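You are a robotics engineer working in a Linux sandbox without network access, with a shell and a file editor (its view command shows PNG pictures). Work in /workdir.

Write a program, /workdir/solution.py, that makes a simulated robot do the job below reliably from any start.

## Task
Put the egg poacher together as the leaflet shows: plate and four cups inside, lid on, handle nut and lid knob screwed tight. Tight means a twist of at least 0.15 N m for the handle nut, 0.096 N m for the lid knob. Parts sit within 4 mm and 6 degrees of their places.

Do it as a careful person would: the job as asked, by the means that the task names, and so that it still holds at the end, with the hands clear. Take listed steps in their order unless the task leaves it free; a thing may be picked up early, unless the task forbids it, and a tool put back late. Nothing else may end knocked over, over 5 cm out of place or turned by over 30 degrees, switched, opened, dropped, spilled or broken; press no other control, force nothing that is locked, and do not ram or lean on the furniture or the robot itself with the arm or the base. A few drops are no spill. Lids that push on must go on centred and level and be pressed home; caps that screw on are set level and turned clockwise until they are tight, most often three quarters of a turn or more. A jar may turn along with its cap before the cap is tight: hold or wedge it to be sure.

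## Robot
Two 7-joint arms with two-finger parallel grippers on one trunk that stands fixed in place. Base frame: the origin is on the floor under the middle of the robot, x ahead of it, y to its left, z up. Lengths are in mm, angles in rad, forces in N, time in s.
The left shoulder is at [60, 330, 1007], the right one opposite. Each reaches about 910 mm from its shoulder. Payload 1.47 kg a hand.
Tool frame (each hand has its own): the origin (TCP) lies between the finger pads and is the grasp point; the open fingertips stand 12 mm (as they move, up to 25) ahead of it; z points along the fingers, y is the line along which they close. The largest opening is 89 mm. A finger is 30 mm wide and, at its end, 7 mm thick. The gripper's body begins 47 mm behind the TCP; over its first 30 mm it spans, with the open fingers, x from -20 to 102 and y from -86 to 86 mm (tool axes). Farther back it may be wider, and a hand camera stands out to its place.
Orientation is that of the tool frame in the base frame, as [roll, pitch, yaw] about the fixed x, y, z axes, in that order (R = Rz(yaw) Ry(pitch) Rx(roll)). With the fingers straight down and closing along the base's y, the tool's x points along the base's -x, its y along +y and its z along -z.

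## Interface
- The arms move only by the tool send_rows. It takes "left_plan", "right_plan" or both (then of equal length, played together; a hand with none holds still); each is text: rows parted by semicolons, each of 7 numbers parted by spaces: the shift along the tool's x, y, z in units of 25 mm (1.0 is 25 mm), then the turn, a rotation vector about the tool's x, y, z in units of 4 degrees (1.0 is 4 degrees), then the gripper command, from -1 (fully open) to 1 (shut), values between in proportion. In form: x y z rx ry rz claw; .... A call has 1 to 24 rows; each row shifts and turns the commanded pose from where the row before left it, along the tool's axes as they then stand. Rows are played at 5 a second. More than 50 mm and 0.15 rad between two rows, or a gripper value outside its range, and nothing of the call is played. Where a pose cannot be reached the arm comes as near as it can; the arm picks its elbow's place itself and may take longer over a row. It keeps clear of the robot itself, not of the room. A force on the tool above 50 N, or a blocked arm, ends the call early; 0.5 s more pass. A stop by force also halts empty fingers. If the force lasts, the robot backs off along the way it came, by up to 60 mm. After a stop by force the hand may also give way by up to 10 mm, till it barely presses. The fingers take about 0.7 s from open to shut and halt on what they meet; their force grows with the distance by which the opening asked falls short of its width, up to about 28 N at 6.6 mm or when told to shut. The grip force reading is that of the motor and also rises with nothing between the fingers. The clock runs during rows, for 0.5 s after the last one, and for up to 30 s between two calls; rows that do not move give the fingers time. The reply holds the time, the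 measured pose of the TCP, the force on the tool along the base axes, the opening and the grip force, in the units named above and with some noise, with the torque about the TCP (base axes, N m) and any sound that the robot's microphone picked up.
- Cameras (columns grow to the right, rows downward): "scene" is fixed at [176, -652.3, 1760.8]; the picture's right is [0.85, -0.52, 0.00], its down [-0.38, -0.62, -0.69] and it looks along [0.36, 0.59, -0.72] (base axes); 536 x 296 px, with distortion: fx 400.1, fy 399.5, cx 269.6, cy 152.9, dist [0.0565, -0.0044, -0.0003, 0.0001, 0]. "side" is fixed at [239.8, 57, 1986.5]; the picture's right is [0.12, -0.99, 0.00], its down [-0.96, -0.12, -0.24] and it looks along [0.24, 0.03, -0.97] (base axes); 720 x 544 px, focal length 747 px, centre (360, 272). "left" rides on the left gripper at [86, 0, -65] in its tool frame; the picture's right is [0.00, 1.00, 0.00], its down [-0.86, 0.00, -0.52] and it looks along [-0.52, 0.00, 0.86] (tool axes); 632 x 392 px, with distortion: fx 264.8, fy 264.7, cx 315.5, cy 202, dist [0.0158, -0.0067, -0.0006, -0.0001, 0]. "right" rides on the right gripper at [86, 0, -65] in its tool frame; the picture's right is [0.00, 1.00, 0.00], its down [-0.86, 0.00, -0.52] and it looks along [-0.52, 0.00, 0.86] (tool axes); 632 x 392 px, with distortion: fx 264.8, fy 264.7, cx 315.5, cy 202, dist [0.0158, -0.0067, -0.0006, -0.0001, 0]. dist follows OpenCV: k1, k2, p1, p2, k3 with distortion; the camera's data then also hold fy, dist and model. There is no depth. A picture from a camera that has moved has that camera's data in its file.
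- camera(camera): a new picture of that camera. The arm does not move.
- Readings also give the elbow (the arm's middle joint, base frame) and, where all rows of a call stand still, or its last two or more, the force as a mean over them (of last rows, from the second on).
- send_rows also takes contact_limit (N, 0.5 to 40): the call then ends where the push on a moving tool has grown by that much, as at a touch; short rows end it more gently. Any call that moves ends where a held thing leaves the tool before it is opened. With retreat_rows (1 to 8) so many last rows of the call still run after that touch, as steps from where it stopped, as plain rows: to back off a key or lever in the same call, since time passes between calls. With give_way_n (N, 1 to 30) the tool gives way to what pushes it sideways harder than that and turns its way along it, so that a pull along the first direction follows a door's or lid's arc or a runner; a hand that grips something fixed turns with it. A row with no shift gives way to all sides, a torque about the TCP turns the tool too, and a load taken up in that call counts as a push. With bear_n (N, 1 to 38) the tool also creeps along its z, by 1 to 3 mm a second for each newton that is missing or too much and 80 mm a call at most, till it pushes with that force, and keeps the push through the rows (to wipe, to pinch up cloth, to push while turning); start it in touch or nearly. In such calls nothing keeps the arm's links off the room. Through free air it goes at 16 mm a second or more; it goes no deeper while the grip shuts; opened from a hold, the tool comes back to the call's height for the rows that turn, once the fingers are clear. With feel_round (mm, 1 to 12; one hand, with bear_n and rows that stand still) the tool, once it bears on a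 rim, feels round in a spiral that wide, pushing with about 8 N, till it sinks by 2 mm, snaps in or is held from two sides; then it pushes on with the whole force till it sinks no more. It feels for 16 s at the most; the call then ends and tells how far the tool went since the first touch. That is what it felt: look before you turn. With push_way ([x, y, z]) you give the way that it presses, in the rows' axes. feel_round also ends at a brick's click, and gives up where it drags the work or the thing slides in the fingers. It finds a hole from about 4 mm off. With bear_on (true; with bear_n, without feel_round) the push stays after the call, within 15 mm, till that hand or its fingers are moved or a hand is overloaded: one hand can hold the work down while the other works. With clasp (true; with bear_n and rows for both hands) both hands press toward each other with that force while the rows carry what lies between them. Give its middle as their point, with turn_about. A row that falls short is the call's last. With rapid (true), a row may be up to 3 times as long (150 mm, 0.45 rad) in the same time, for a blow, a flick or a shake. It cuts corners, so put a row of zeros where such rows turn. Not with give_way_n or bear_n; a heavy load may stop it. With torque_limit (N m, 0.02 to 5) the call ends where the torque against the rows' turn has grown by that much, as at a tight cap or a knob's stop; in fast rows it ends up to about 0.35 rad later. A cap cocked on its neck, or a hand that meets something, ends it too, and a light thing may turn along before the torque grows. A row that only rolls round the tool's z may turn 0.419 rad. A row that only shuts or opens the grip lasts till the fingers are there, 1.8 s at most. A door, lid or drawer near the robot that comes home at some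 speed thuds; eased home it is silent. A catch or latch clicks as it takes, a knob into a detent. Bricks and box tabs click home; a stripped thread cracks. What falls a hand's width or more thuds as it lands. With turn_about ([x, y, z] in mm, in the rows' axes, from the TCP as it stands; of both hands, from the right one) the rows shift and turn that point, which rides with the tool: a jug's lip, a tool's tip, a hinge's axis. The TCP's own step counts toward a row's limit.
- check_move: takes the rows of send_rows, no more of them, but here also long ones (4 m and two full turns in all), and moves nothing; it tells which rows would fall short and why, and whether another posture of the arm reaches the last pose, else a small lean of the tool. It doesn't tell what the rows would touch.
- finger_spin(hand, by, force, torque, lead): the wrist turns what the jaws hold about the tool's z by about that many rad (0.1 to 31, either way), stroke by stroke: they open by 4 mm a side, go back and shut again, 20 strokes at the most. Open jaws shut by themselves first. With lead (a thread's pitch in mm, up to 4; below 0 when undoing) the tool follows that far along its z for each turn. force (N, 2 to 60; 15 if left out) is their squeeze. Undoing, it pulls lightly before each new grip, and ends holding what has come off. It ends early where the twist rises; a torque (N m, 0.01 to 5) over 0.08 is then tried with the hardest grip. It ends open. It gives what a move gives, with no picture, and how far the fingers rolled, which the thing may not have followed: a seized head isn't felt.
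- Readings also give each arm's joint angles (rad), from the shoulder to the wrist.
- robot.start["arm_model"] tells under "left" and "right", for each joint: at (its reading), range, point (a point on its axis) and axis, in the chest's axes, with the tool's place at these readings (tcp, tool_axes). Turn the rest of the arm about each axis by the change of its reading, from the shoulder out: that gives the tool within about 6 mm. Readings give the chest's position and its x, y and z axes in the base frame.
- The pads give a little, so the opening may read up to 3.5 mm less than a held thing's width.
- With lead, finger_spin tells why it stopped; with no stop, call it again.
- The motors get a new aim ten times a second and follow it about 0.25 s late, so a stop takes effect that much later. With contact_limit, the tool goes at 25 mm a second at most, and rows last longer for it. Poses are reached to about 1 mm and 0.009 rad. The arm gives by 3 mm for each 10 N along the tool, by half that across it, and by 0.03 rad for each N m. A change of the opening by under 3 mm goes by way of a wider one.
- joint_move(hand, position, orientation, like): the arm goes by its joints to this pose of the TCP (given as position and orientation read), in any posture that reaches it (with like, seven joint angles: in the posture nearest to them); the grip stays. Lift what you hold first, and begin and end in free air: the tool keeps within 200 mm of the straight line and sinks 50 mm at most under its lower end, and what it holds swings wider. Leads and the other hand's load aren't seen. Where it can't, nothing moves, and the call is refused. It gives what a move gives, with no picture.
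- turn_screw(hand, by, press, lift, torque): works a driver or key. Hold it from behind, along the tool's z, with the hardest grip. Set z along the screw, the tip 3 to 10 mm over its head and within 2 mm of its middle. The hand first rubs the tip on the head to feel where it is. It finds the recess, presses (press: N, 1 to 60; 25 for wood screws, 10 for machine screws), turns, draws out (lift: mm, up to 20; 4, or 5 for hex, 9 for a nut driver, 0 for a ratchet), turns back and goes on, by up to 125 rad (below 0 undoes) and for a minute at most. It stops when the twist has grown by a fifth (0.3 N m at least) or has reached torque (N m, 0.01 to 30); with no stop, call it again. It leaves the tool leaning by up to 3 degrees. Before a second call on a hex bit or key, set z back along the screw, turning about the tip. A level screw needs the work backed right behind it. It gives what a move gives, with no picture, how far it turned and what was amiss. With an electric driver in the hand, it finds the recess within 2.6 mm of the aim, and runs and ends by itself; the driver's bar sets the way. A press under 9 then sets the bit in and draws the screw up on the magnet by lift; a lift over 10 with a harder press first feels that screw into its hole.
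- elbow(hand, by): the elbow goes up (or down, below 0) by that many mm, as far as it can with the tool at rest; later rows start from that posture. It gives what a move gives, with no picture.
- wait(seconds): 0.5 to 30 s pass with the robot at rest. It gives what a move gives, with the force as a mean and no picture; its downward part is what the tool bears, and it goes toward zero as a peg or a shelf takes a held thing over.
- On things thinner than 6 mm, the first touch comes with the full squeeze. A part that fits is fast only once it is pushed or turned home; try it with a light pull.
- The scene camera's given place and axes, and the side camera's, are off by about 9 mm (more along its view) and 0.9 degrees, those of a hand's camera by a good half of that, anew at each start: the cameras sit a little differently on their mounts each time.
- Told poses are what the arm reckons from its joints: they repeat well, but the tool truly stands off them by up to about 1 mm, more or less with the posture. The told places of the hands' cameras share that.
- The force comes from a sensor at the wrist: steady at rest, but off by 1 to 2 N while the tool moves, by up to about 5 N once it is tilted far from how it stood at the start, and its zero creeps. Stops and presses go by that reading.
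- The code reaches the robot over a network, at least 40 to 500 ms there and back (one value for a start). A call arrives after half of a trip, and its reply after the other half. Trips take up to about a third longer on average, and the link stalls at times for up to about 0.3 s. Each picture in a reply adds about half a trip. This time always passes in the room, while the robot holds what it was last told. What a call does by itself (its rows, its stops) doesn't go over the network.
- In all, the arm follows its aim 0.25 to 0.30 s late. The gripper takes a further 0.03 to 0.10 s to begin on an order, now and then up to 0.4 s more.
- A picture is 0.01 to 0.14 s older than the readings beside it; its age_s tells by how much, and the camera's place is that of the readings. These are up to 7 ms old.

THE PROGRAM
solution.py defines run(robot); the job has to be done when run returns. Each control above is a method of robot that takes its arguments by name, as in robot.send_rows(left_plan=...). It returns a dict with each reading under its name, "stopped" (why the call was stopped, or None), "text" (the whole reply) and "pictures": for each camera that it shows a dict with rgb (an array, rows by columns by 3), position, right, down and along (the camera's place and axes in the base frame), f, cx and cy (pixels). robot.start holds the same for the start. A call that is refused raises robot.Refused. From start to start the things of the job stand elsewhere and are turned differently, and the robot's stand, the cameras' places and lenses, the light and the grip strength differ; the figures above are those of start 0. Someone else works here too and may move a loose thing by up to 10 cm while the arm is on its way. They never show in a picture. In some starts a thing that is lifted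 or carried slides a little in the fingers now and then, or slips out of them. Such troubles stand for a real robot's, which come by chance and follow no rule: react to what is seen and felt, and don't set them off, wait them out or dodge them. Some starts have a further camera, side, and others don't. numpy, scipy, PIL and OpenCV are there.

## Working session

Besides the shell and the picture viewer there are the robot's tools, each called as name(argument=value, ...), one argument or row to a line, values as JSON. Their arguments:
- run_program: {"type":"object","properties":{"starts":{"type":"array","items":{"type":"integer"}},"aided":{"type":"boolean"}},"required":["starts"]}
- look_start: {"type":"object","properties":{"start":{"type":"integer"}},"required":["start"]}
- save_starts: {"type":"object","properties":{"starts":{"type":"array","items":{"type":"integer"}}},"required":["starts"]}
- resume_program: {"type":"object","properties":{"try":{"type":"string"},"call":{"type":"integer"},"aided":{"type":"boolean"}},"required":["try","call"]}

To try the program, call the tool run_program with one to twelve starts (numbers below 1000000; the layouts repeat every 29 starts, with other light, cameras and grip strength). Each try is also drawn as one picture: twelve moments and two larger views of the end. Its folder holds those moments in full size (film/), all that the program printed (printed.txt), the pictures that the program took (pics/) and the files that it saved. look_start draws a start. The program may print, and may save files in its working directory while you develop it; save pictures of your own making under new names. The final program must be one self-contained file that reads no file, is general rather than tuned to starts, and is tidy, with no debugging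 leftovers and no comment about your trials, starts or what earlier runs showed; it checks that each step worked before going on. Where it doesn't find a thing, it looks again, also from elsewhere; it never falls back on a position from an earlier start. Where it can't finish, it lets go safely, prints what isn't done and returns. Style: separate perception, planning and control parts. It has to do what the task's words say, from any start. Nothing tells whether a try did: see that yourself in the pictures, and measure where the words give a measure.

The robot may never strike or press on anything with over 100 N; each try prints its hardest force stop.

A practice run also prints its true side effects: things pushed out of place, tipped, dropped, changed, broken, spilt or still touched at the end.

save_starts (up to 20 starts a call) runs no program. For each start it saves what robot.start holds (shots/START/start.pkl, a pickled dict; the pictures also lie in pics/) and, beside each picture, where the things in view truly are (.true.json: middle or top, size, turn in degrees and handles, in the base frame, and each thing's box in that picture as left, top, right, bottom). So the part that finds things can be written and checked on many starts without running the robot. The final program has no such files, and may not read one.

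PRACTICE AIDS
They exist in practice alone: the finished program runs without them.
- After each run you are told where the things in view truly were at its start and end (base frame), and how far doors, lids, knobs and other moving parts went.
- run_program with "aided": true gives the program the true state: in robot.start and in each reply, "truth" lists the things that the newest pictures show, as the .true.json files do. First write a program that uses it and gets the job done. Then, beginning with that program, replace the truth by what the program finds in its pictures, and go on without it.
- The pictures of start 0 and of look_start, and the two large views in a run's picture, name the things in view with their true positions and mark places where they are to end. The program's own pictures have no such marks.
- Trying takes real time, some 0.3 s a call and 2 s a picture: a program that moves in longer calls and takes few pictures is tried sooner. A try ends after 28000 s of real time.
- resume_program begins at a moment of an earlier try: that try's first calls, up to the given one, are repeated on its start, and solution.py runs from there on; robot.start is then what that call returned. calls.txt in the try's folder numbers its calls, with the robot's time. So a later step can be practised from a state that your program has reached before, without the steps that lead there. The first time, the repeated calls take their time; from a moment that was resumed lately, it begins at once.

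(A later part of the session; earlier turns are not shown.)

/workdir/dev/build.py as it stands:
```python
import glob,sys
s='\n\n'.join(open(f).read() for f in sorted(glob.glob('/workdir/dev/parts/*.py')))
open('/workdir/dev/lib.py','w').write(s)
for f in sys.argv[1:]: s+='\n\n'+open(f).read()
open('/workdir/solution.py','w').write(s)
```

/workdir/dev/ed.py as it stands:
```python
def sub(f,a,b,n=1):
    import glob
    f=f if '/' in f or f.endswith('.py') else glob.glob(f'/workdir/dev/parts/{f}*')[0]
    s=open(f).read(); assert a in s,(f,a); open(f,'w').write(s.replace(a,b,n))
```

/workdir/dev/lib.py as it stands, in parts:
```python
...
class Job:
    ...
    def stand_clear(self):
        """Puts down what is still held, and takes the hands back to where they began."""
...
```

```bash
cd /workdir/dev; grep -n "^# [A-Z]" parts/*; sed -n 1,94p parts/04_solids.py; awk 'length>125{c++} END{print c" lines >125"}' lib.py; awk 'length>120{c++} END{print c" lines >120"}' lib.py; wc lib.py
```

```text
parts/00_head.py:14:# Geometry (mm and rad, base frame unless stated)
parts/04_solids.py:2:# Shapes of the parts and of the hand
parts/10_view.py:2:# Perception
parts/40_job.py:2:# The job
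# ======================================================================================
# Shapes of the parts and of the hand
# ======================================================================================

class Round:
    """A solid turned about its z from a profile of (radius, z) points that runs anticlockwise."""

    CELL = 0.25

    def __init__(self, *profile, frame=Pose()):
        self.profile, self.frame = np.array(profile, float), frame
        self.normals = unit(np.roll(self.profile, -1, 0) - self.profile)[:, ::-1] * [1, -1]
        self.low = np.array([0, self.profile[:, 1].min() - 1])
        cells = np.int32(np.round((self.profile - self.low) / self.CELL))
        self.section = cv2.erode(cv2.fillPoly(np.zeros(cells.max(0)[::-1] + 3, np.uint8), [cells], 1), None)

    def _radius(self, points):
        return np.hypot(points[..., 0], points[..., 1])

    def _ring(self, radius, spacing):
        """Points round the axis, and the outward direction at each."""
        outward = towards(full_circle(max(12, int(2 * np.pi * radius / spacing))))
        return radius * outward, outward

    def _flanks(self, start, normal, eye):
        """Directions from the axis (per unit of radius) in which a band of the surface shows an edge."""
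        cosine = (normal @ start - normal[1] * eye[2]) / (normal[0] * np.hypot(*eye[:2]) + 1e-9)
        return towards(azimuth(eye) + np.arccos(cosine) * np.array([1, -1])) if abs(cosine) < 1 else []

    def moved(self, motion):
        twin = copy.copy(self)
        twin.frame = motion @ self.frame
        return twin

    def contains(self, points):
        local = self.frame.inverse() @ points
        rows = np.clip((local[..., 2] - self.low[1]) / self.CELL + 0.5, 0, self.section.shape[0] - 1)
        columns = np.minimum(self._radius(local) / self.CELL + 0.5, self.section.shape[1] - 1)
        return self.section[rows.astype(int), columns.astype(int)] > 0

    def edges(self, eye, spacing):
        """Points and tangents of the creases and outlines that face the eye."""
        eye, points, tangents = self.frame.inverse() @ eye, [], []
        for start, end, before, after in zip(self.profile, np.roll(self.profile, -1, 0),
                                             np.roll(self.normals, 1, 0), self.normals):
            if start[0] > 0:
                ring, outward = self._ring(start[0], spacing)
                ring = ring + start[1] * Z
                first, second = (((n[0] * outward + n[1] * Z) * (eye - ring)).sum(1) > 0 for n in (before, after))
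                shown = first | second if before @ after < 0.8 else first ^ second
                points.append(ring[shown])
                tangents.append(outward[shown] @ [Y, -X, Z])
            count = max(1, round(norm(end - start) / spacing))
            for direction in self._flanks(start, after, eye) if start[1] != end[1] and start[0] + end[0] else []:
                a, b = start[0] * direction + start[1] * Z, end[0] * direction + end[1] * Z
                points.append(a + np.outer((np.arange(count) + 0.5) / count, b - a))
                tangents.append(np.tile(unit(b - a), (count, 1)))
        return self.frame @ np.vstack(points), np.vstack(tangents) @ self.frame.R.T

    def surface(self, spacing):
        stations = [np.linspace(a, b, int(norm(b - a) / spacing) + 1, endpoint=False)
                    for a, b in zip(self.profile, np.roll(self.profile, -1, 0))]
        return self.frame @ np.vstack([self._ring(r, spacing)[0] + z * Z for r, z in np.vstack(stations) if r > 0])


class Square(Round):
    """The same with a rectangular section: the radius is its half length, times `aspect` its half width."""

    def __init__(self, *profile, frame=Pose(), aspect=1.0):
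        super().__init__(*profile, frame=frame)
        self.corners = np.array([(1, -aspect, 0), (1, aspect, 0), (-1, aspect, 0), (-1, -aspect, 0)])

    def _radius(self, points):
        return np.maximum(abs(points[..., 0]), abs(points[..., 1]) / self.corners[1, 1])

    def _ring(self, radius, spacing):
        sides = []
        for a, b in zip(radius * self.corners, radius * np.roll(self.corners, -1, 0)):
            count = max(2, round(norm(b - a) / spacing))
            sides.append(a + np.outer((np.arange(count) + 0.5) / count, b - a))
        return np.vstack(sides), np.repeat([X, Y, -X, -Y], [len(side) for side in sides], 0)

    def _flanks(self, start, normal, eye):
        return self.corners


def block(x, half_width, z):
    """A box over the spans x and z, centred on y = 0."""
    half = (x[1] - x[0]) / 2
    return Square((0, z[0]), (half, z[0]), (half, z[1]), (0, z[1]),
                  frame=Pose((x[0] + half, 0, 0)), aspect=half_width / half)


class Hole(Round):
13 lines >125
37 lines >120
  2268  12774 110232 lib.py
```

```bash
cd /workdir/dev; cat > /tmp/e.py <<'E'
from ed import sub
bar='# '+'='*86+'\n'
def head(f,t):
    import glob; f=glob.glob(f'parts/{f}*')[0]; s=open(f).read(); open(f,'w').write(bar+'# '+t+'\n'+bar+'\n'+s)
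sub('04','# Shapes of the parts and of the hand','# Models: solids, and the parts that are made of them')
head('06','Models: the hand')
head('07',"Models: the leaflet's steps")
sub('10','# Perception\n',"# Perception: pictures, the board and the cameras' mounts\n")
head('11','Perception: fitting shapes to pictures')
head('15','Perception: the scene, and keeping track of its things')
head('20',"Planning: the arms' reach")
head('22','Planning: grips, transfers, viewpoints and routes')
head('30','Control: the arms')
head('32','Control: travelling and looking')
head('34','Control: handling the parts')
sub('40','''        print(f"Not fitted: {', '.join(undone)}; {trouble}.")
    job.stand_clear()''','''        print(f"Not fitted: {', '.join(undone)}; {trouble}.")
    finally:
        job.stand_clear()''')
E
./py /tmp/e.py; python3 build.py exp/trace.py; cat > unused.py <<'E'
import re,ast,collections
s=open('/workdir/dev/lib.py').read(); c=collections.Counter(re.findall(r'[A-Za-z_]\w*',s)); t=ast.parse(s)
for n in ast.walk(t):
    names=[n.name] if isinstance(n,(ast.FunctionDef,ast.ClassDef)) else [n.id] if isinstance(n,ast.Name) and isinstance(n.ctx,ast.Store) else [n.attr] if isinstance(n,ast.Attribute) and isinstance(n.ctx,ast.Store) else [a.asname or a.name for a in n.names] if isinstance(n,(ast.Import,ast.ImportFrom)) else []
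    for k in names:
        if c[k]<2: print('unused',k)
    if isinstance(n,ast.FunctionDef):
        used={x.id for x in ast.walk(n) if isinstance(x,ast.Name) and isinstance(x.ctx,ast.Load)}
        for k in {x.id for x in ast.walk(n) if isinstance(x,ast.Name) and isinstance(x.ctx,ast.Store)}|{a.arg for a in n.args.args}:
            if k not in used and k not in('_','self'): print('local',n.name,k)
import builtins,symtable
top=symtable.symtable(s,'lib','exec'); G={x.get_name() for x in top.get_symbols() if x.is_assigned() or x.is_imported() or x.is_namespace()}
def walk(tb):
    for x in tb.get_symbols():
        if x.is_global() and x.is_referenced() and x.get_name() not in G and not hasattr(builtins,x.get_name()): print('UNDEFINED',tb.get_name(),x.get_name())
    for ch in tb.get_children(): walk(ch)
walk(top)
E
./py unused.py; ./py t_stuck.py | grep -v "^left\|^right" | cut -c1-120
```

```text
unused __matmul__
local _flanks normal
local _flanks start
local _flanks eye
023_start66 [669.9 -97.7 804.5] yaw -13.9 tilt 59.5 pan [644.2 -45.2 750.3] yaw -91.0 tilt 0.2 local [40.88 31.44 61.27]
 park <left c8.9 gap20 w13.4 g[ -1.3  -23.54  46.19] lean20 -> [440.  -80.  739.3] yaw -90.0 tilt 0.0> 6.001954078674316
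 hand ['<right c9.9 gap12 w56 g[-16.54 -27.84  28.1 ] lean56 -> [413.1 -13.5 861.4] yaw 21.2 tilt 56.2>', '<left c9.9 ga
 lies <right c16.1 gap12 w56 g[-16.48 -27.74  29.46] lean10 -> [442.3 -99.7 754.4] yaw 16.1 tilt 59.5> 16.90032124519348
023_start84 [ 722.9 -383.7  764.1] yaw -180.0 tilt 180.0 pan [ 647.6 -156.6  750.1] yaw -91.1 tilt 0.0 local [225.68  79
 park None 1.0336391925811768
 hand ['<right c2.1 gap20 w15 g[  0.    0.4 -21. ] lean90 -> [419.6  -6.4 932.9] yaw -180.0 tilt 90.0>', '<left c2.1 gap
 lies <right c20.0 gap20 w15 g[  0.    0.4 -21. ] lean0 -> [ 560.  -400.   763.9] yaw -180.0 tilt 180.0> 2.5289795398712
023_start79 [ 553.8 -277.   764.5] yaw 179.9 tilt 180.0 pan [595.4 -93.7 750.1] yaw -90.0 tilt 0.0 local [183.31 -41.8  
 park None 1.0766549110412598
 hand ['<right c2.7 gap12 w15 g[  0.    0.4 -21. ] lean90 -> [420.   -6.4 895. ] yaw -180.0 tilt 90.0>', '<left c2.7 gap
 lies <right c20.4 gap20 w15 g[  3.99   0.4  -20.65] lean10 -> [ 520.  -340.   764.5] yaw 179.9 tilt 180.0> 2.6999270915
```

```bash
cd /workdir/dev; python3 build.py exp/trace.py; wc -l /workdir/solution.py; ls /workdir /workdir/runs | tail -50
```

```text
2402 /workdir/solution.py
013_start3
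014_start3
015_start13
016_start9
017_start1
017_start18
017_start2
018_start2
019_start2
020_start2
021_start16
021_start17
021_start7
021_start9
022_start30
022_start31
022_start33
022_start34
022_start42
022_start43
022_start47
022_start48
022_start49
022_start51
022_start55
022_start57
023_start59
023_start64
023_start66
023_start68
023_start69
023_start70
023_start73
023_start76
023_start79
023_start81
023_start82
023_start84
024_start100
024_start101
024_start106
024_start107
024_start108
024_start109
024_start113
024_start115
024_start89
024_start90
024_start91
024_start92
```

run_program(
  starts=[116,117,118,119,120,121,122,123,124,125,126,127],
)

```text
start 116: the program ran to its end; ended at 1296 s after 592 calls; force stops 0; side effects: none; picture: runs/025_start116/film.png
truly, at the start (base frame, mm): pan handle middle [498.0, -232.0, 762.0], turned 178.0 degrees; cup plate middle [590.0, 248.0, 761.0], turned -90.0 degrees; egg cup middle [761.0, -169.0, 773.0], turned -60.0 degrees; egg cup middle [786.0, -263.0, 773.0], turned 149.0 degrees; egg cup middle [590.0, -167.0, 773.0], turned 69.0 degrees; egg cup middle [660.0, -315.0, 773.0], turned 152.0 degrees; poacher lid middle [624.0, 496.0, 776.0], turned -161.0 degrees; handle nut middle [454.0, 43.0, 747.0], turned 160.0 degrees; lid knob middle [454.0, 154.0, 755.0], turned 74.0 degrees; poacher pan middle [645.0, 29.0, 796.0], turned -90.0 degrees
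truly, at the end (base frame, mm): pan handle middle [643.0, -150.0, 820.0], turned -91.0 degrees; cup plate middle [646.0, 55.0, 811.0], turned -90.0 degrees; egg cup middle [612.0, 90.0, 800.0], turned 44.0 degrees; egg cup middle [680.0, 21.0, 800.0], turned -135.0 degrees; egg cup middle [611.0, 21.0, 800.0], turned 135.0 degrees; egg cup middle [680.0, 91.0, 800.0], turned -45.0 degrees; poacher lid middle [647.0, 54.0, 844.0], turned 144.0 degrees; handle nut middle [644.0, -73.0, 835.0], turned 104.0 degrees; lid knob middle [647.0, 54.0, 873.0], turned 49.0 degrees; poacher pan middle [645.0, 29.0, 796.0], turned -90.0 degrees
Trying again: the plate is not where it was.
Trying again: the lid knob is not where it was.

start 117: the program ran to its end; ended at 1718 s after 742 calls; force stops 0; side effects: none; picture: runs/025_start117/film.png
truly, at the start (base frame, mm): pan handle middle [475.0, -189.0, 752.0], turned 132.0 degrees; cup plate middle [640.0, 298.0, 761.0], turned -90.0 degrees; egg cup middle [803.0, -70.0, 773.0], turned -70.0 degrees; egg cup middle [829.0, -161.0, 773.0], turned 31.0 degrees; egg cup middle [706.0, -117.0, 773.0], turned 83.0 degrees; egg cup middle [720.0, -197.0, 773.0], turned -8.0 degrees; poacher lid middle [749.0, 452.0, 776.0], turned -90.0 degrees; handle nut middle [500.0, 96.0, 747.0], turned 77.0 degrees; lid knob middle [613.0, 507.0, 765.0], turned -151.0 degrees; poacher pan middle [695.0, 79.0, 796.0], turned -90.0 degrees; blue prep board middle [695.0, 130.0, 751.0], turned -90.0 degrees
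truly, at the end (base frame, mm): pan handle middle [670.0, -98.0, 820.0], turned -92.0 degrees; cup plate middle [675.0, 107.0, 811.0], turned -91.0 degrees; egg cup middle [709.0, 73.0, 800.0], turned -135.0 degrees; egg cup middle [641.0, 143.0, 800.0], turned 45.0 degrees; egg cup middle [640.0, 73.0, 800.0], turned 134.0 degrees; egg cup middle [708.0, 142.0, 800.0], turned -44.0 degrees; poacher lid middle [675.0, 107.0, 844.0], turned -153.0 degrees; handle nut middle [672.0, -21.0, 835.0], turned 53.0 degrees; lid knob middle [675.0, 107.0, 873.0], turned 145.0 degrees; poacher pan middle [673.0, 81.0, 796.0], turned -91.0 degrees; blue prep board middle [695.0, 130.0, 751.0], turned -90.0 degrees
Trying again: the handle nut is not where it was.

start 118: the program ran to its end; ended at 1225 s after 580 calls; force stops 0; side effects: none; picture: runs/025_start118/film.png
truly, at the start (base frame, mm): pan handle middle [500.0, -208.0, 770.0], turned -90.0 degrees; cup plate middle [540.0, 248.0, 761.0], turned -90.0 degrees; egg cup middle [613.0, -302.0, 773.0], turned -21.0 degrees; egg cup middle [734.0, -215.0, 773.0], turned 62.0 degrees; egg cup middle [422.0, -203.0, 763.0], turned -81.0 degrees; egg cup middle [410.0, -50.0, 765.0], turned 120.0 degrees; poacher lid middle [646.0, 467.0, 776.0], turned 8.0 degrees; handle nut middle [425.0, -122.0, 750.0], turned 66.0 degrees; lid knob middle [418.0, 480.0, 755.0], turned -53.0 degrees; poacher pan middle [595.0, 29.0, 796.0], turned -90.0 degrees; blue prep board middle [595.0, 80.0, 751.0], turned -90.0 degrees
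truly, at the end (base frame, mm): pan handle middle [587.0, -150.0, 820.0], turned -92.0 degrees; cup plate middle [594.0, 56.0, 811.0], turned -92.0 degrees; egg cup middle [561.0, 92.0, 800.0], turned 43.0 degrees; egg cup middle [557.0, 22.0, 800.0], turned 133.0 degrees; egg cup middle [630.0, 89.0, 800.0], turned -46.0 degrees; egg cup middle [628.0, 20.0, 800.0], turned -135.0 degrees; poacher lid middle [594.0, 55.0, 844.0], turned -44.0 degrees; handle nut middle [589.0, -73.0, 835.0], turned -102.0 degrees; lid knob middle [594.0, 55.0, 873.0], turned -138.0 degrees; poacher pan middle [592.0, 29.0, 796.0], turned -91.0 degrees; blue prep board middle [595.0, 80.0, 751.0], turned -90.0 degrees

start 119: the program ran to its end; ended at 1334 s after 568 calls; force stops 0; side effects: none; picture: runs/025_start119/film.png
truly, at the start (base frame, mm): pan handle middle [500.0, -257.0, 770.0], turned -90.0 degrees; cup plate middle [540.0, 198.0, 761.0], turned -90.0 degrees; egg cup middle [424.0, -16.0, 767.0], turned 91.0 degrees; egg cup middle [595.0, -416.0, 763.0], turned -169.0 degrees; egg cup middle [614.0, -296.0, 773.0], turned 56.0 degrees; egg cup middle [410.0, -235.0, 763.0], turned -133.0 degrees; poacher lid middle [649.0, 352.0, 776.0], turned -90.0 degrees; handle nut middle [727.0, 62.0, 757.0], turned 109.0 degrees; lid knob middle [672.0, 196.0, 765.0], turned -99.0 degrees; poacher pan middle [595.0, -21.0, 796.0], turned -90.0 degrees; blue prep board middle [595.0, 30.0, 751.0], turned -90.0 degrees
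truly, at the end (base frame, mm): pan handle middle [593.0, -200.0, 820.0], turned -91.0 degrees; cup plate middle [595.0, 5.0, 811.0], turned -90.0 degrees; egg cup middle [561.0, -31.0, 800.0], turned 135.0 degrees; egg cup middle [630.0, 40.0, 800.0], turned -45.0 degrees; egg cup middle [560.0, 40.0, 800.0], turned 45.0 degrees; egg cup middle [630.0, -30.0, 800.0], turned -135.0 degrees; poacher lid middle [595.0, 4.0, 844.0], turned -147.0 degrees; handle nut middle [594.0, -123.0, 835.0], turned 18.0 degrees; lid knob middle [595.0, 4.0, 873.0], turned -157.0 degrees; poacher pan middle [594.0, -21.0, 796.0], turned -90.0 degrees; blue prep board middle [595.0, 30.0, 751.0], turned -90.0 degrees

start 120: the program ran to its end; ended at 2429 s after 1145 calls; force stops 0; side effects: none; picture: runs/025_start120/film.png
truly, at the start (base frame, mm): pan handle middle [460.0, -271.0, 762.0], turned -12.0 degrees; cup plate middle [405.0, 215.0, 758.0], turned 91.0 degrees; egg cup middle [402.0, -95.0, 763.0], turned -74.0 degrees; egg cup middle [664.0, -322.0, 773.0], turned 171.0 degrees; egg cup middle [651.0, -233.0, 773.0], turned -123.0 degrees; egg cup middle [627.0, -421.0, 763.0], turned -57.0 degrees; poacher lid middle [642.0, 396.0, 776.0], turned -100.0 degrees; handle nut middle [436.0, -200.0, 750.0], turned 178.0 degrees; lid knob middle [473.0, 385.0, 765.0], turned -109.0 degrees; poacher pan middle [595.0, -21.0, 796.0], turned -90.0 degrees; blue prep board middle [595.0, 30.0, 751.0], turned -90.0 degrees
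truly, at the end (base frame, mm): pan handle middle [595.0, -199.0, 820.0], turned -90.0 degrees; cup plate middle [593.0, 7.0, 811.0], turned 93.0 degrees; egg cup middle [629.0, -25.0, 800.0], turned -132.0 degrees; egg cup middle [561.0, -30.0, 800.0], turned 138.0 degrees; egg cup middle [626.0, 42.0, 800.0], turned -43.0 degrees; egg cup middle [557.0, 39.0, 800.0], turned 48.0 degrees; poacher lid middle [595.0, 5.0, 844.0], turned -141.0 degrees; handle nut middle [594.0, -122.0, 835.0], turned 35.0 degrees; lid knob middle [595.0, 5.0, 873.0], turned -154.0 degrees; poacher pan middle [594.0, -20.0, 796.0], turned -90.0 degrees; blue prep board middle [595.0, 30.0, 751.0], turned -90.0 degrees
Trying again: the handle nut is not where it was.
Trying again: the handle nut is not where it was.
Trying again: the fingers did not close on the handle nut.
Trying again: the fingers did not close on the handle nut.
Trying again: the lid knob slipped out of the fingers.

start 121: the program ran to its end; ended at 1589 s after 801 calls; force stops 0; side effects: none; picture: runs/025_start121/film.png
truly, at the start (base frame, mm): pan handle middle [545.0, -364.0, 769.0], turned -113.0 degrees; cup plate middle [590.0, 148.0, 761.0], turned -90.0 degrees; egg cup middle [753.0, -220.0, 773.0], turned -70.0 degrees; egg cup middle [459.0, -166.0, 763.0], turned 85.0 degrees; egg cup middle [643.0, -338.0, 773.0], turned -13.0 degrees; egg cup middle [848.0, -311.0, 763.0], turned 98.0 degrees; poacher lid middle [699.0, 302.0, 776.0], turned -90.0 degrees; handle nut middle [661.0, -456.0, 750.0], turned 17.0 degrees; lid knob middle [453.0, 258.0, 755.0], turned -164.0 degrees; poacher pan middle [645.0, -71.0, 796.0], turned -90.0 degrees
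truly, at the end (base frame, mm): pan handle middle [642.0, -249.0, 820.0], turned -91.0 degrees; cup plate middle [644.0, -44.0, 811.0], turned -91.0 degrees; egg cup middle [678.0, -79.0, 800.0], turned -137.0 degrees; egg cup middle [608.0, -78.0, 800.0], turned 135.0 degrees; egg cup middle [679.0, -10.0, 800.0], turned -46.0 degrees; egg cup middle [609.0, -9.0, 800.0], turned 44.0 degrees; poacher lid middle [644.0, -43.0, 844.0], turned -148.0 degrees; handle nut middle [643.0, -172.0, 835.0], turned -57.0 degrees; lid knob middle [644.0, -43.0, 873.0], turned -72.0 degrees; poacher pan middle [644.0, -71.0, 796.0], turned -91.0 degrees
Trying again: the cup would not go in.
Trying again: the lid knob slipped out of the fingers.

start 122: the program ran to its end; ended at 1151 s after 500 calls; force stops 0; side effects: none; picture: runs/025_start122/film.png
truly, at the start (base frame, mm): pan handle middle [409.0, -325.0, 751.0], turned 103.0 degrees; cup plate middle [540.0, 98.0, 761.0], turned -90.0 degrees; egg cup middle [703.0, -270.0, 773.0], turned -70.0 degrees; egg cup middle [683.0, -428.0, 773.0], turned 88.0 degrees; egg cup middle [419.0, -162.0, 763.0], turned 133.0 degrees; egg cup middle [565.0, -519.0, 763.0], turned 68.0 degrees; poacher lid middle [649.0, 252.0, 776.0], turned -90.0 degrees; handle nut middle [424.0, 38.0, 747.0], turned 166.0 degrees; lid knob middle [518.0, 326.0, 765.0], turned 69.0 degrees; poacher pan middle [595.0, -121.0, 796.0], turned -90.0 degrees; blue prep board middle [595.0, -70.0, 751.0], turned -90.0 degrees
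truly, at the end (base frame, mm): pan handle middle [591.0, -299.0, 820.0], turned -91.0 degrees; cup plate middle [595.0, -95.0, 811.0], turned -90.0 degrees; egg cup middle [630.0, -61.0, 800.0], turned -45.0 degrees; egg cup middle [560.0, -129.0, 800.0], turned 135.0 degrees; egg cup middle [560.0, -60.0, 800.0], turned 45.0 degrees; egg cup middle [628.0, -130.0, 800.0], turned -136.0 degrees; poacher lid middle [595.0, -95.0, 844.0], turned -148.0 degrees; handle nut middle [592.0, -222.0, 835.0], turned 140.0 degrees; lid knob middle [595.0, -95.0, 873.0], turned 43.0 degrees; poacher pan middle [593.0, -120.0, 796.0], turned -91.0 degrees; blue prep board middle [595.0, -70.0, 751.0], turned -90.0 degrees

start 123: the program ran to its end; ended at 1298 s after 579 calls; force stops 0; side effects: none; picture: runs/025_start123/film.png
truly, at the start (base frame, mm): pan handle middle [461.0, -270.0, 762.0], turned 59.0 degrees; cup plate middle [540.0, 198.0, 761.0], turned -90.0 degrees; egg cup middle [781.0, -236.0, 763.0], turned 141.0 degrees; egg cup middle [618.0, -199.0, 773.0], turned 177.0 degrees; egg cup middle [449.0, -59.0, 773.0], turned -100.0 degrees; egg cup middle [646.0, -296.0, 773.0], turned -53.0 degrees; poacher lid middle [649.0, 352.0, 776.0], turned -90.0 degrees; handle nut middle [417.0, 81.0, 747.0], turned 134.0 degrees; lid knob middle [429.0, 324.0, 755.0], turned 27.0 degrees; poacher pan middle [595.0, -21.0, 796.0], turned -90.0 degrees; blue prep board middle [595.0, 30.0, 751.0], turned -90.0 degrees
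truly, at the end (base frame, mm): pan handle middle [590.0, -200.0, 820.0], turned -91.0 degrees; cup plate middle [595.0, 4.0, 811.0], turned -91.0 degrees; egg cup middle [559.0, -30.0, 800.0], turned 135.0 degrees; egg cup middle [629.0, -31.0, 800.0], turned -136.0 degrees; egg cup middle [629.0, 39.0, 800.0], turned -46.0 degrees; egg cup middle [560.0, 38.0, 800.0], turned 46.0 degrees; poacher lid middle [595.0, 4.0, 844.0], turned -150.0 degrees; handle nut middle [591.0, -123.0, 835.0], turned 105.0 degrees; lid knob middle [595.0, 4.0, 873.0], turned -39.0 degrees; poacher pan middle [593.0, -21.0, 796.0], turned -91.0 degrees; blue prep board middle [595.0, 30.0, 751.0], turned -90.0 degrees
Trying again: the cup is not where it was.

start 124: the program ran to its end; ended at 1246 s after 580 calls; force stops 0; side effects: none; picture: runs/025_start124/film.png
truly, at the start (base frame, mm): pan handle middle [541.0, -357.0, 769.0], turned -89.0 degrees; cup plate middle [590.0, 148.0, 761.0], turned -90.0 degrees; egg cup middle [817.0, -362.0, 767.0], turned 88.0 degrees; egg cup middle [450.0, -299.0, 763.0], turned -52.0 degrees; egg cup middle [663.0, -343.0, 773.0], turned -66.0 degrees; egg cup middle [705.0, -431.0, 773.0], turned -66.0 degrees; poacher lid middle [683.0, 363.0, 776.0], turned 86.0 degrees; handle nut middle [822.0, -276.0, 747.0], turned 151.0 degrees; lid knob middle [715.0, 131.0, 765.0], turned 133.0 degrees; poacher pan middle [645.0, -71.0, 796.0], turned -90.0 degrees
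truly, at the end (base frame, mm): pan handle middle [640.0, -250.0, 820.0], turned -92.0 degrees; cup plate middle [645.0, -45.0, 811.0], turned -91.0 degrees; egg cup middle [611.0, -9.0, 800.0], turned 44.0 degrees; egg cup middle [680.0, -10.0, 800.0], turned -45.0 degrees; egg cup middle [609.0, -79.0, 800.0], turned 135.0 degrees; egg cup middle [680.0, -79.0, 800.0], turned -136.0 degrees; poacher lid middle [645.0, -46.0, 844.0], turned 71.0 degrees; handle nut middle [642.0, -172.0, 835.0], turned 125.0 degrees; lid knob middle [645.0, -46.0, 873.0], turned 148.0 degrees; poacher pan middle [644.0, -71.0, 796.0], turned -91.0 degrees

start 125: the program ran to its end; ended at 1020 s after 488 calls; force stops 0; side effects: none; picture: runs/025_start125/film.png
truly, at the start (base frame, mm): pan handle middle [647.0, -262.0, 762.0], turned -4.0 degrees; cup plate middle [540.0, 248.0, 761.0], turned -90.0 degrees; egg cup middle [724.0, -149.0, 773.0], turned -45.0 degrees; egg cup middle [423.0, -85.0, 763.0], turned -107.0 degrees; egg cup middle [531.0, -189.0, 773.0], turned 126.0 degrees; egg cup middle [650.0, -364.0, 763.0], turned 43.0 degrees; poacher lid middle [649.0, 402.0, 776.0], turned -90.0 degrees; handle nut middle [463.0, -248.0, 757.0], turned -140.0 degrees; lid knob middle [463.0, 445.0, 765.0], turned -13.0 degrees; poacher pan middle [595.0, 29.0, 796.0], turned -90.0 degrees; blue prep board middle [595.0, 80.0, 751.0], turned -90.0 degrees
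truly, at the end (base frame, mm): pan handle middle [596.0, -150.0, 820.0], turned -90.0 degrees; cup plate middle [596.0, 55.0, 811.0], turned -90.0 degrees; egg cup middle [561.0, 90.0, 800.0], turned 45.0 degrees; egg cup middle [631.0, 21.0, 800.0], turned -134.0 degrees; egg cup middle [561.0, 21.0, 800.0], turned 136.0 degrees; egg cup middle [630.0, 90.0, 800.0], turned -44.0 degrees; poacher lid middle [595.0, 54.0, 844.0], turned -147.0 degrees; handle nut middle [595.0, -73.0, 835.0], turned -139.0 degrees; lid knob middle [595.0, 54.0, 873.0], turned -68.0 degrees; poacher pan middle [595.0, 29.0, 796.0], turned -90.0 degrees; blue prep board middle [595.0, 80.0, 751.0], turned -90.0 degrees

start 126: the program ran to its end; ended at 1101 s after 509 calls; force stops 0; side effects: none; picture: runs/025_start126/film.png
truly, at the start (base frame, mm): pan handle middle [405.0, -207.0, 751.0], turned -77.0 degrees; cup plate middle [540.0, 98.0, 761.0], turned -90.0 degrees; egg cup middle [703.0, -270.0, 773.0], turned -70.0 degrees; egg cup middle [511.0, -367.0, 773.0], turned 112.0 degrees; egg cup middle [615.0, -518.0, 763.0], turned 5.0 degrees; egg cup middle [499.0, -462.0, 773.0], turned 74.0 degrees; poacher lid middle [626.0, 358.0, 775.0], turned 98.0 degrees; handle nut middle [419.0, -362.0, 747.0], turned -170.0 degrees; lid knob middle [458.0, 221.0, 765.0], turned 102.0 degrees; poacher pan middle [595.0, -121.0, 796.0], turned -90.0 degrees; blue prep board middle [595.0, -70.0, 751.0], turned -90.0 degrees
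truly, at the end (base frame, mm): pan handle middle [592.0, -300.0, 820.0], turned -91.0 degrees; cup plate middle [595.0, -95.0, 811.0], turned -91.0 degrees; egg cup middle [630.0, -130.0, 800.0], turned -136.0 degrees; egg cup middle [560.0, -128.0, 800.0], turned 134.0 degrees; egg cup middle [630.0, -60.0, 800.0], turned -47.0 degrees; egg cup middle [562.0, -59.0, 800.0], turned 43.0 degrees; poacher lid middle [595.0, -94.0, 844.0], turned 29.0 degrees; handle nut middle [593.0, -223.0, 835.0], turned -170.0 degrees; lid knob middle [595.0, -94.0, 873.0], turned 49.0 degrees; poacher pan middle [594.0, -122.0, 796.0], turned -91.0 degrees; blue prep board middle [595.0, -70.0, 751.0], turned -90.0 degrees

start 127: the program ran to its end; ended at 1099 s after 544 calls; force stops 0; side effects: none; picture: runs/025_start127/film.png
truly, at the start (base frame, mm): pan handle middle [453.0, -239.0, 752.0], turned -70.0 degrees; cup plate middle [534.0, 187.0, 761.0], turned 5.0 degrees; egg cup middle [835.0, -295.0, 763.0], turned -174.0 degrees; egg cup middle [743.0, -238.0, 773.0], turned -107.0 degrees; egg cup middle [655.0, -290.0, 773.0], turned -80.0 degrees; egg cup middle [628.0, -404.0, 773.0], turned 169.0 degrees; poacher lid middle [506.0, 384.0, 772.0], turned -91.0 degrees; handle nut middle [778.0, -364.0, 757.0], turned -121.0 degrees; lid knob middle [466.0, 6.0, 755.0], turned 158.0 degrees; poacher pan middle [645.0, -71.0, 796.0], turned -90.0 degrees; blue prep board middle [645.0, -20.0, 751.0], turned -90.0 degrees
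truly, at the end (base frame, mm): pan handle middle [641.0, -250.0, 820.0], turned -91.0 degrees; cup plate middle [644.0, -45.0, 811.0], turned 0.0 degrees; egg cup middle [609.0, -79.0, 800.0], turned 134.0 degrees; egg cup middle [679.0, -79.0, 800.0], turned -136.0 degrees; egg cup middle [680.0, -10.0, 800.0], turned -46.0 degrees; egg cup middle [609.0, -9.0, 800.0], turned 43.0 degrees; poacher lid middle [643.0, -43.0, 844.0], turned -177.0 degrees; handle nut middle [642.0, -172.0, 835.0], turned -178.0 degrees; lid knob middle [643.0, -43.0, 873.0], turned 133.0 degrees; poacher pan middle [643.0, -71.0, 796.0], turned -91.0 degrees; blue prep board middle [645.0, -20.0, 751.0], turned -90.0 degrees
```

```bash
cd /workdir; ls runs/025_start120; cat dev/parts/40_job.py
```

```text
calls.txt
film
film.png
log.txt
pics
printed.txt
solution.py
state27.pkl
state37.pkl
state638.pkl
state696.pkl
state85.pkl
state892.pkl
state939.pkl
views.pkl
# ======================================================================================
# The job
# ======================================================================================

class Job:
    """Follows the leaflet, checking each step and trying it again if need be."""

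    ATTEMPTS = 12

    def __init__(self, robot):
        link = Link(robot)
        self.arms = [Arm(link, side) for side in SIDES]
        self.scene = survey(self.arms)
        self.mover = Mover(self.scene, self.arms)
        self.lookout = Lookout(self.scene, self.arms, self.mover)
        self.hands = Hands(self.scene, self.mover, self.lookout)
        self.done = set()

    def assemble(self):
        self._persist(self._prepare)
        for step in STEPS:
            self._persist(self._fit_all, step)

    def _persist(self, action, *arguments):
        for attempts_left in reversed(range(self.ATTEMPTS)):
            try:
                self.empty_hands()
                for arm in sorted(self.arms, key=lambda arm: arm.at_home):
                    if arm.tangled:
                        self.mover.untangle(arm)
                return action(*arguments)
            except Trouble as trouble:
                self.lookout.doubt()
                for arm in self.arms:
                    if not arm.at_home:
                        arm.back_off()
                if not attempts_left:
                    raise
                print(f"Trying again: {trouble}.")

    def empty_hands(self):
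        for arm in self.arms:
            for thing in self.scene.riders(arm):
                self._put_down(arm, thing)

    def _planner(self, thing, step=None):
        return TransferPlanner(self.scene, self.arms, thing, step)

    def _prepare(self):
        """Draws the pan within reach, and clears the place under its handle."""
        pan = self.scene.the(PAN)
        stud = pan.pose @ (PAN_STUD + 70 * Z)
        self.lookout.measure_assembly(nearest_arm(self.arms, stud), stud)
        self._draw_pan_near()
        for thing in self.scene.without(pan, self.scene.the(HANDLE)).things:
            if cKDTree(handle_place(self.scene)[:, :2]).query(thing.points[:, :2])[0].min() < 10:
                self.lookout.locate(thing)
                self._park(thing)

    def _draw_pan_near(self):
        pan = self.scene.the(PAN)
        plan = screwing_strain(self.arms, pan.pose) > 1.2 and self._planner(pan).sliding()
        if plan:
            self.hands.slide(pan, plan)
            self.lookout.measure_assembly(arm_by_the_stud(self.arms, pan.pose), pan.pose @ (PAN_STUD + 70 * Z))

    def _put_down(self, arm, thing, step=None):
        for way_up in (Pose(), arm.taken_from):
            if goal := self._planner(thing, step).putting_down(arm, arm.grip, way_up):
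                return self.hands.put_down(arm, thing, goal)
        raise Trouble(f"there is no place to put the {thing.part.name} down")

    def _park(self, thing, step=None):
        """Stands a thing upright on a free spot, by way of the other hand if it lies too far over."""
        planner = self._planner(thing, step)
        match planner.parking() or planner.handover() or planner.parking(thing.pose):
            case Transfer() as plan:
                self.hands.pick(thing, plan)
                self.hands.put_down(plan.arm, thing, plan.goal)
            case giving, taking:
                self.hands.hand_over(thing, giving, taking)
                self._put_down(taking.arm, thing, step)
            case _:
                raise Trouble(f"no way was found to take the {thing.part.name}")

    def _fit_all(self, step):
        while waiting := [thing for thing in self.scene.all(step.part) if thing not in self.done]:
            host = self.scene.the(step.host)
            self._fit(min(waiting, key=lambda thing: level_distance(thing.middle, host.middle)), host, step)

    def _fit(self, thing, host, step):
        if thing.host is not host:
            self._draw_pan_near()
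            self.lookout.locate(thing)
            if step.accepts(host.pose.inverse() @ thing.pose):
                thing.attach(host)
        if thing.host is not host:
            arm = self._put_on(thing, host, step)
        elif step.thread:
            arm = self._screw_again(thing, step)
        else:
            arm = nearest_arm(self.arms, thing.middle)
        self._check(arm, thing, step)
        self.done.add(thing)

    def _plan_fitting(self, thing, step):
        """Finds a way to fit the thing, parking it first where that makes it easier."""
        for most_cost in (4, DEAD_END, DEAD_END):
            plan = self._planner(thing, step).fitting()
            if plan and plan.cost < most_cost:
                return plan
            self._park(thing, step)
            self.lookout.locate(thing)
        raise Trouble(f"no way was found to fit the {thing.part.name}")

    def _put_on(self, thing, host, step):
        plan = self._plan_fitting(thing, step)
        if self.lookout.assembly_seen_by is not plan.arm:
            seat = host.pose.inverse() @ plan.goal
            self.lookout.measure_assembly(plan.arm, plan.goal.p)
            plan.goal = host.pose @ seat
        self.hands.pick(thing, plan)
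        self.hands.seat(thing, plan, step)
        self.hands.release(plan.arm, thing, Pose(thing.pose.p, plan.goal.R).at_height(plan.goal.p[2] + step.thread), host)
        if step.thread:
            self._screw(thing, plan, step)
        plan.arm.back_off()
        return plan.arm

    def _screw(self, thing, plan, step):
        helper = next(arm for arm in self.arms if arm is not plan.arm)
        hold = step.steadied and self._planner(thing.host).holding(helper, thing.pose.p)
        with self.hands.holding(thing.host, hold) if hold else contextlib.nullcontext():
            self.hands.screw(thing, plan, step)

    def _screw_again(self, thing, step):
        self._check(nearest_arm(self.arms, thing.middle), thing, step, step.thread)
        plan = self._planner(thing, step).fitting()
        if plan is None:
            raise Trouble(f"the {thing.part.name} is out of reach")
        self.hands.approach(thing, plan)
        self._screw(thing, plan, step)
        plan.arm.back_off()
        return plan.arm

    def _check(self, arm, thing, step, may_stand_off=0.0):
        """Looks whether the thing and its like sit on their seats; any that does not counts as loose again."""
        thing.local = step.nearest_seat(thing.local).shifted(may_stand_off / 2 * Z)
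        views = self.lookout.measure_assembly(arm, thing.pose.p)
        for other in [thing] + [other for other in self.scene.all(thing.part) if other in self.done]:
            fit = track(views, self.scene, other, (1.5, 1.5, 1.5 + step.thread / 3, 3, 3, 3), other.pose)
            if other is thing or fit.count > 200:
                other.pose = fit.pose
                if certainty(fit) < STILL_THERE or not step.accepts(other.local):
                    other.attach(None)
                    self.done.discard(other)
                    raise Trouble(f"the {thing.part.name} does not sit right")
        if step.thread and step.misfit(thing.local)[1] > 2 + may_stand_off:
            raise Trouble(f"the {thing.part.name} is not screwed down")

    def stand_clear(self):
        """Puts down what is still held, and takes the hands back to where they began."""
        for arm in self.arms:
            with contextlib.suppress(Trouble):
                self.empty_hands()
                self.mover.go_home(arm)
        for arm in self.arms:
            with contextlib.suppress(Trouble):
                self.mover.travel(arm, arm.first_pose, alone=False)


def run(robot):
    try:
        job = Job(robot)
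    except Trouble as trouble:
        print(f"Nothing was fitted: {trouble}.")
        return
    try:
        job.assemble()
    except Trouble as trouble:
        undone = [thing.part.name for step in STEPS for thing in job.scene.all(step.part) if thing not in job.done]
        print(f"Not fitted: {', '.join(undone)}; {trouble}.")
    finally:
        job.stand_clear()
```

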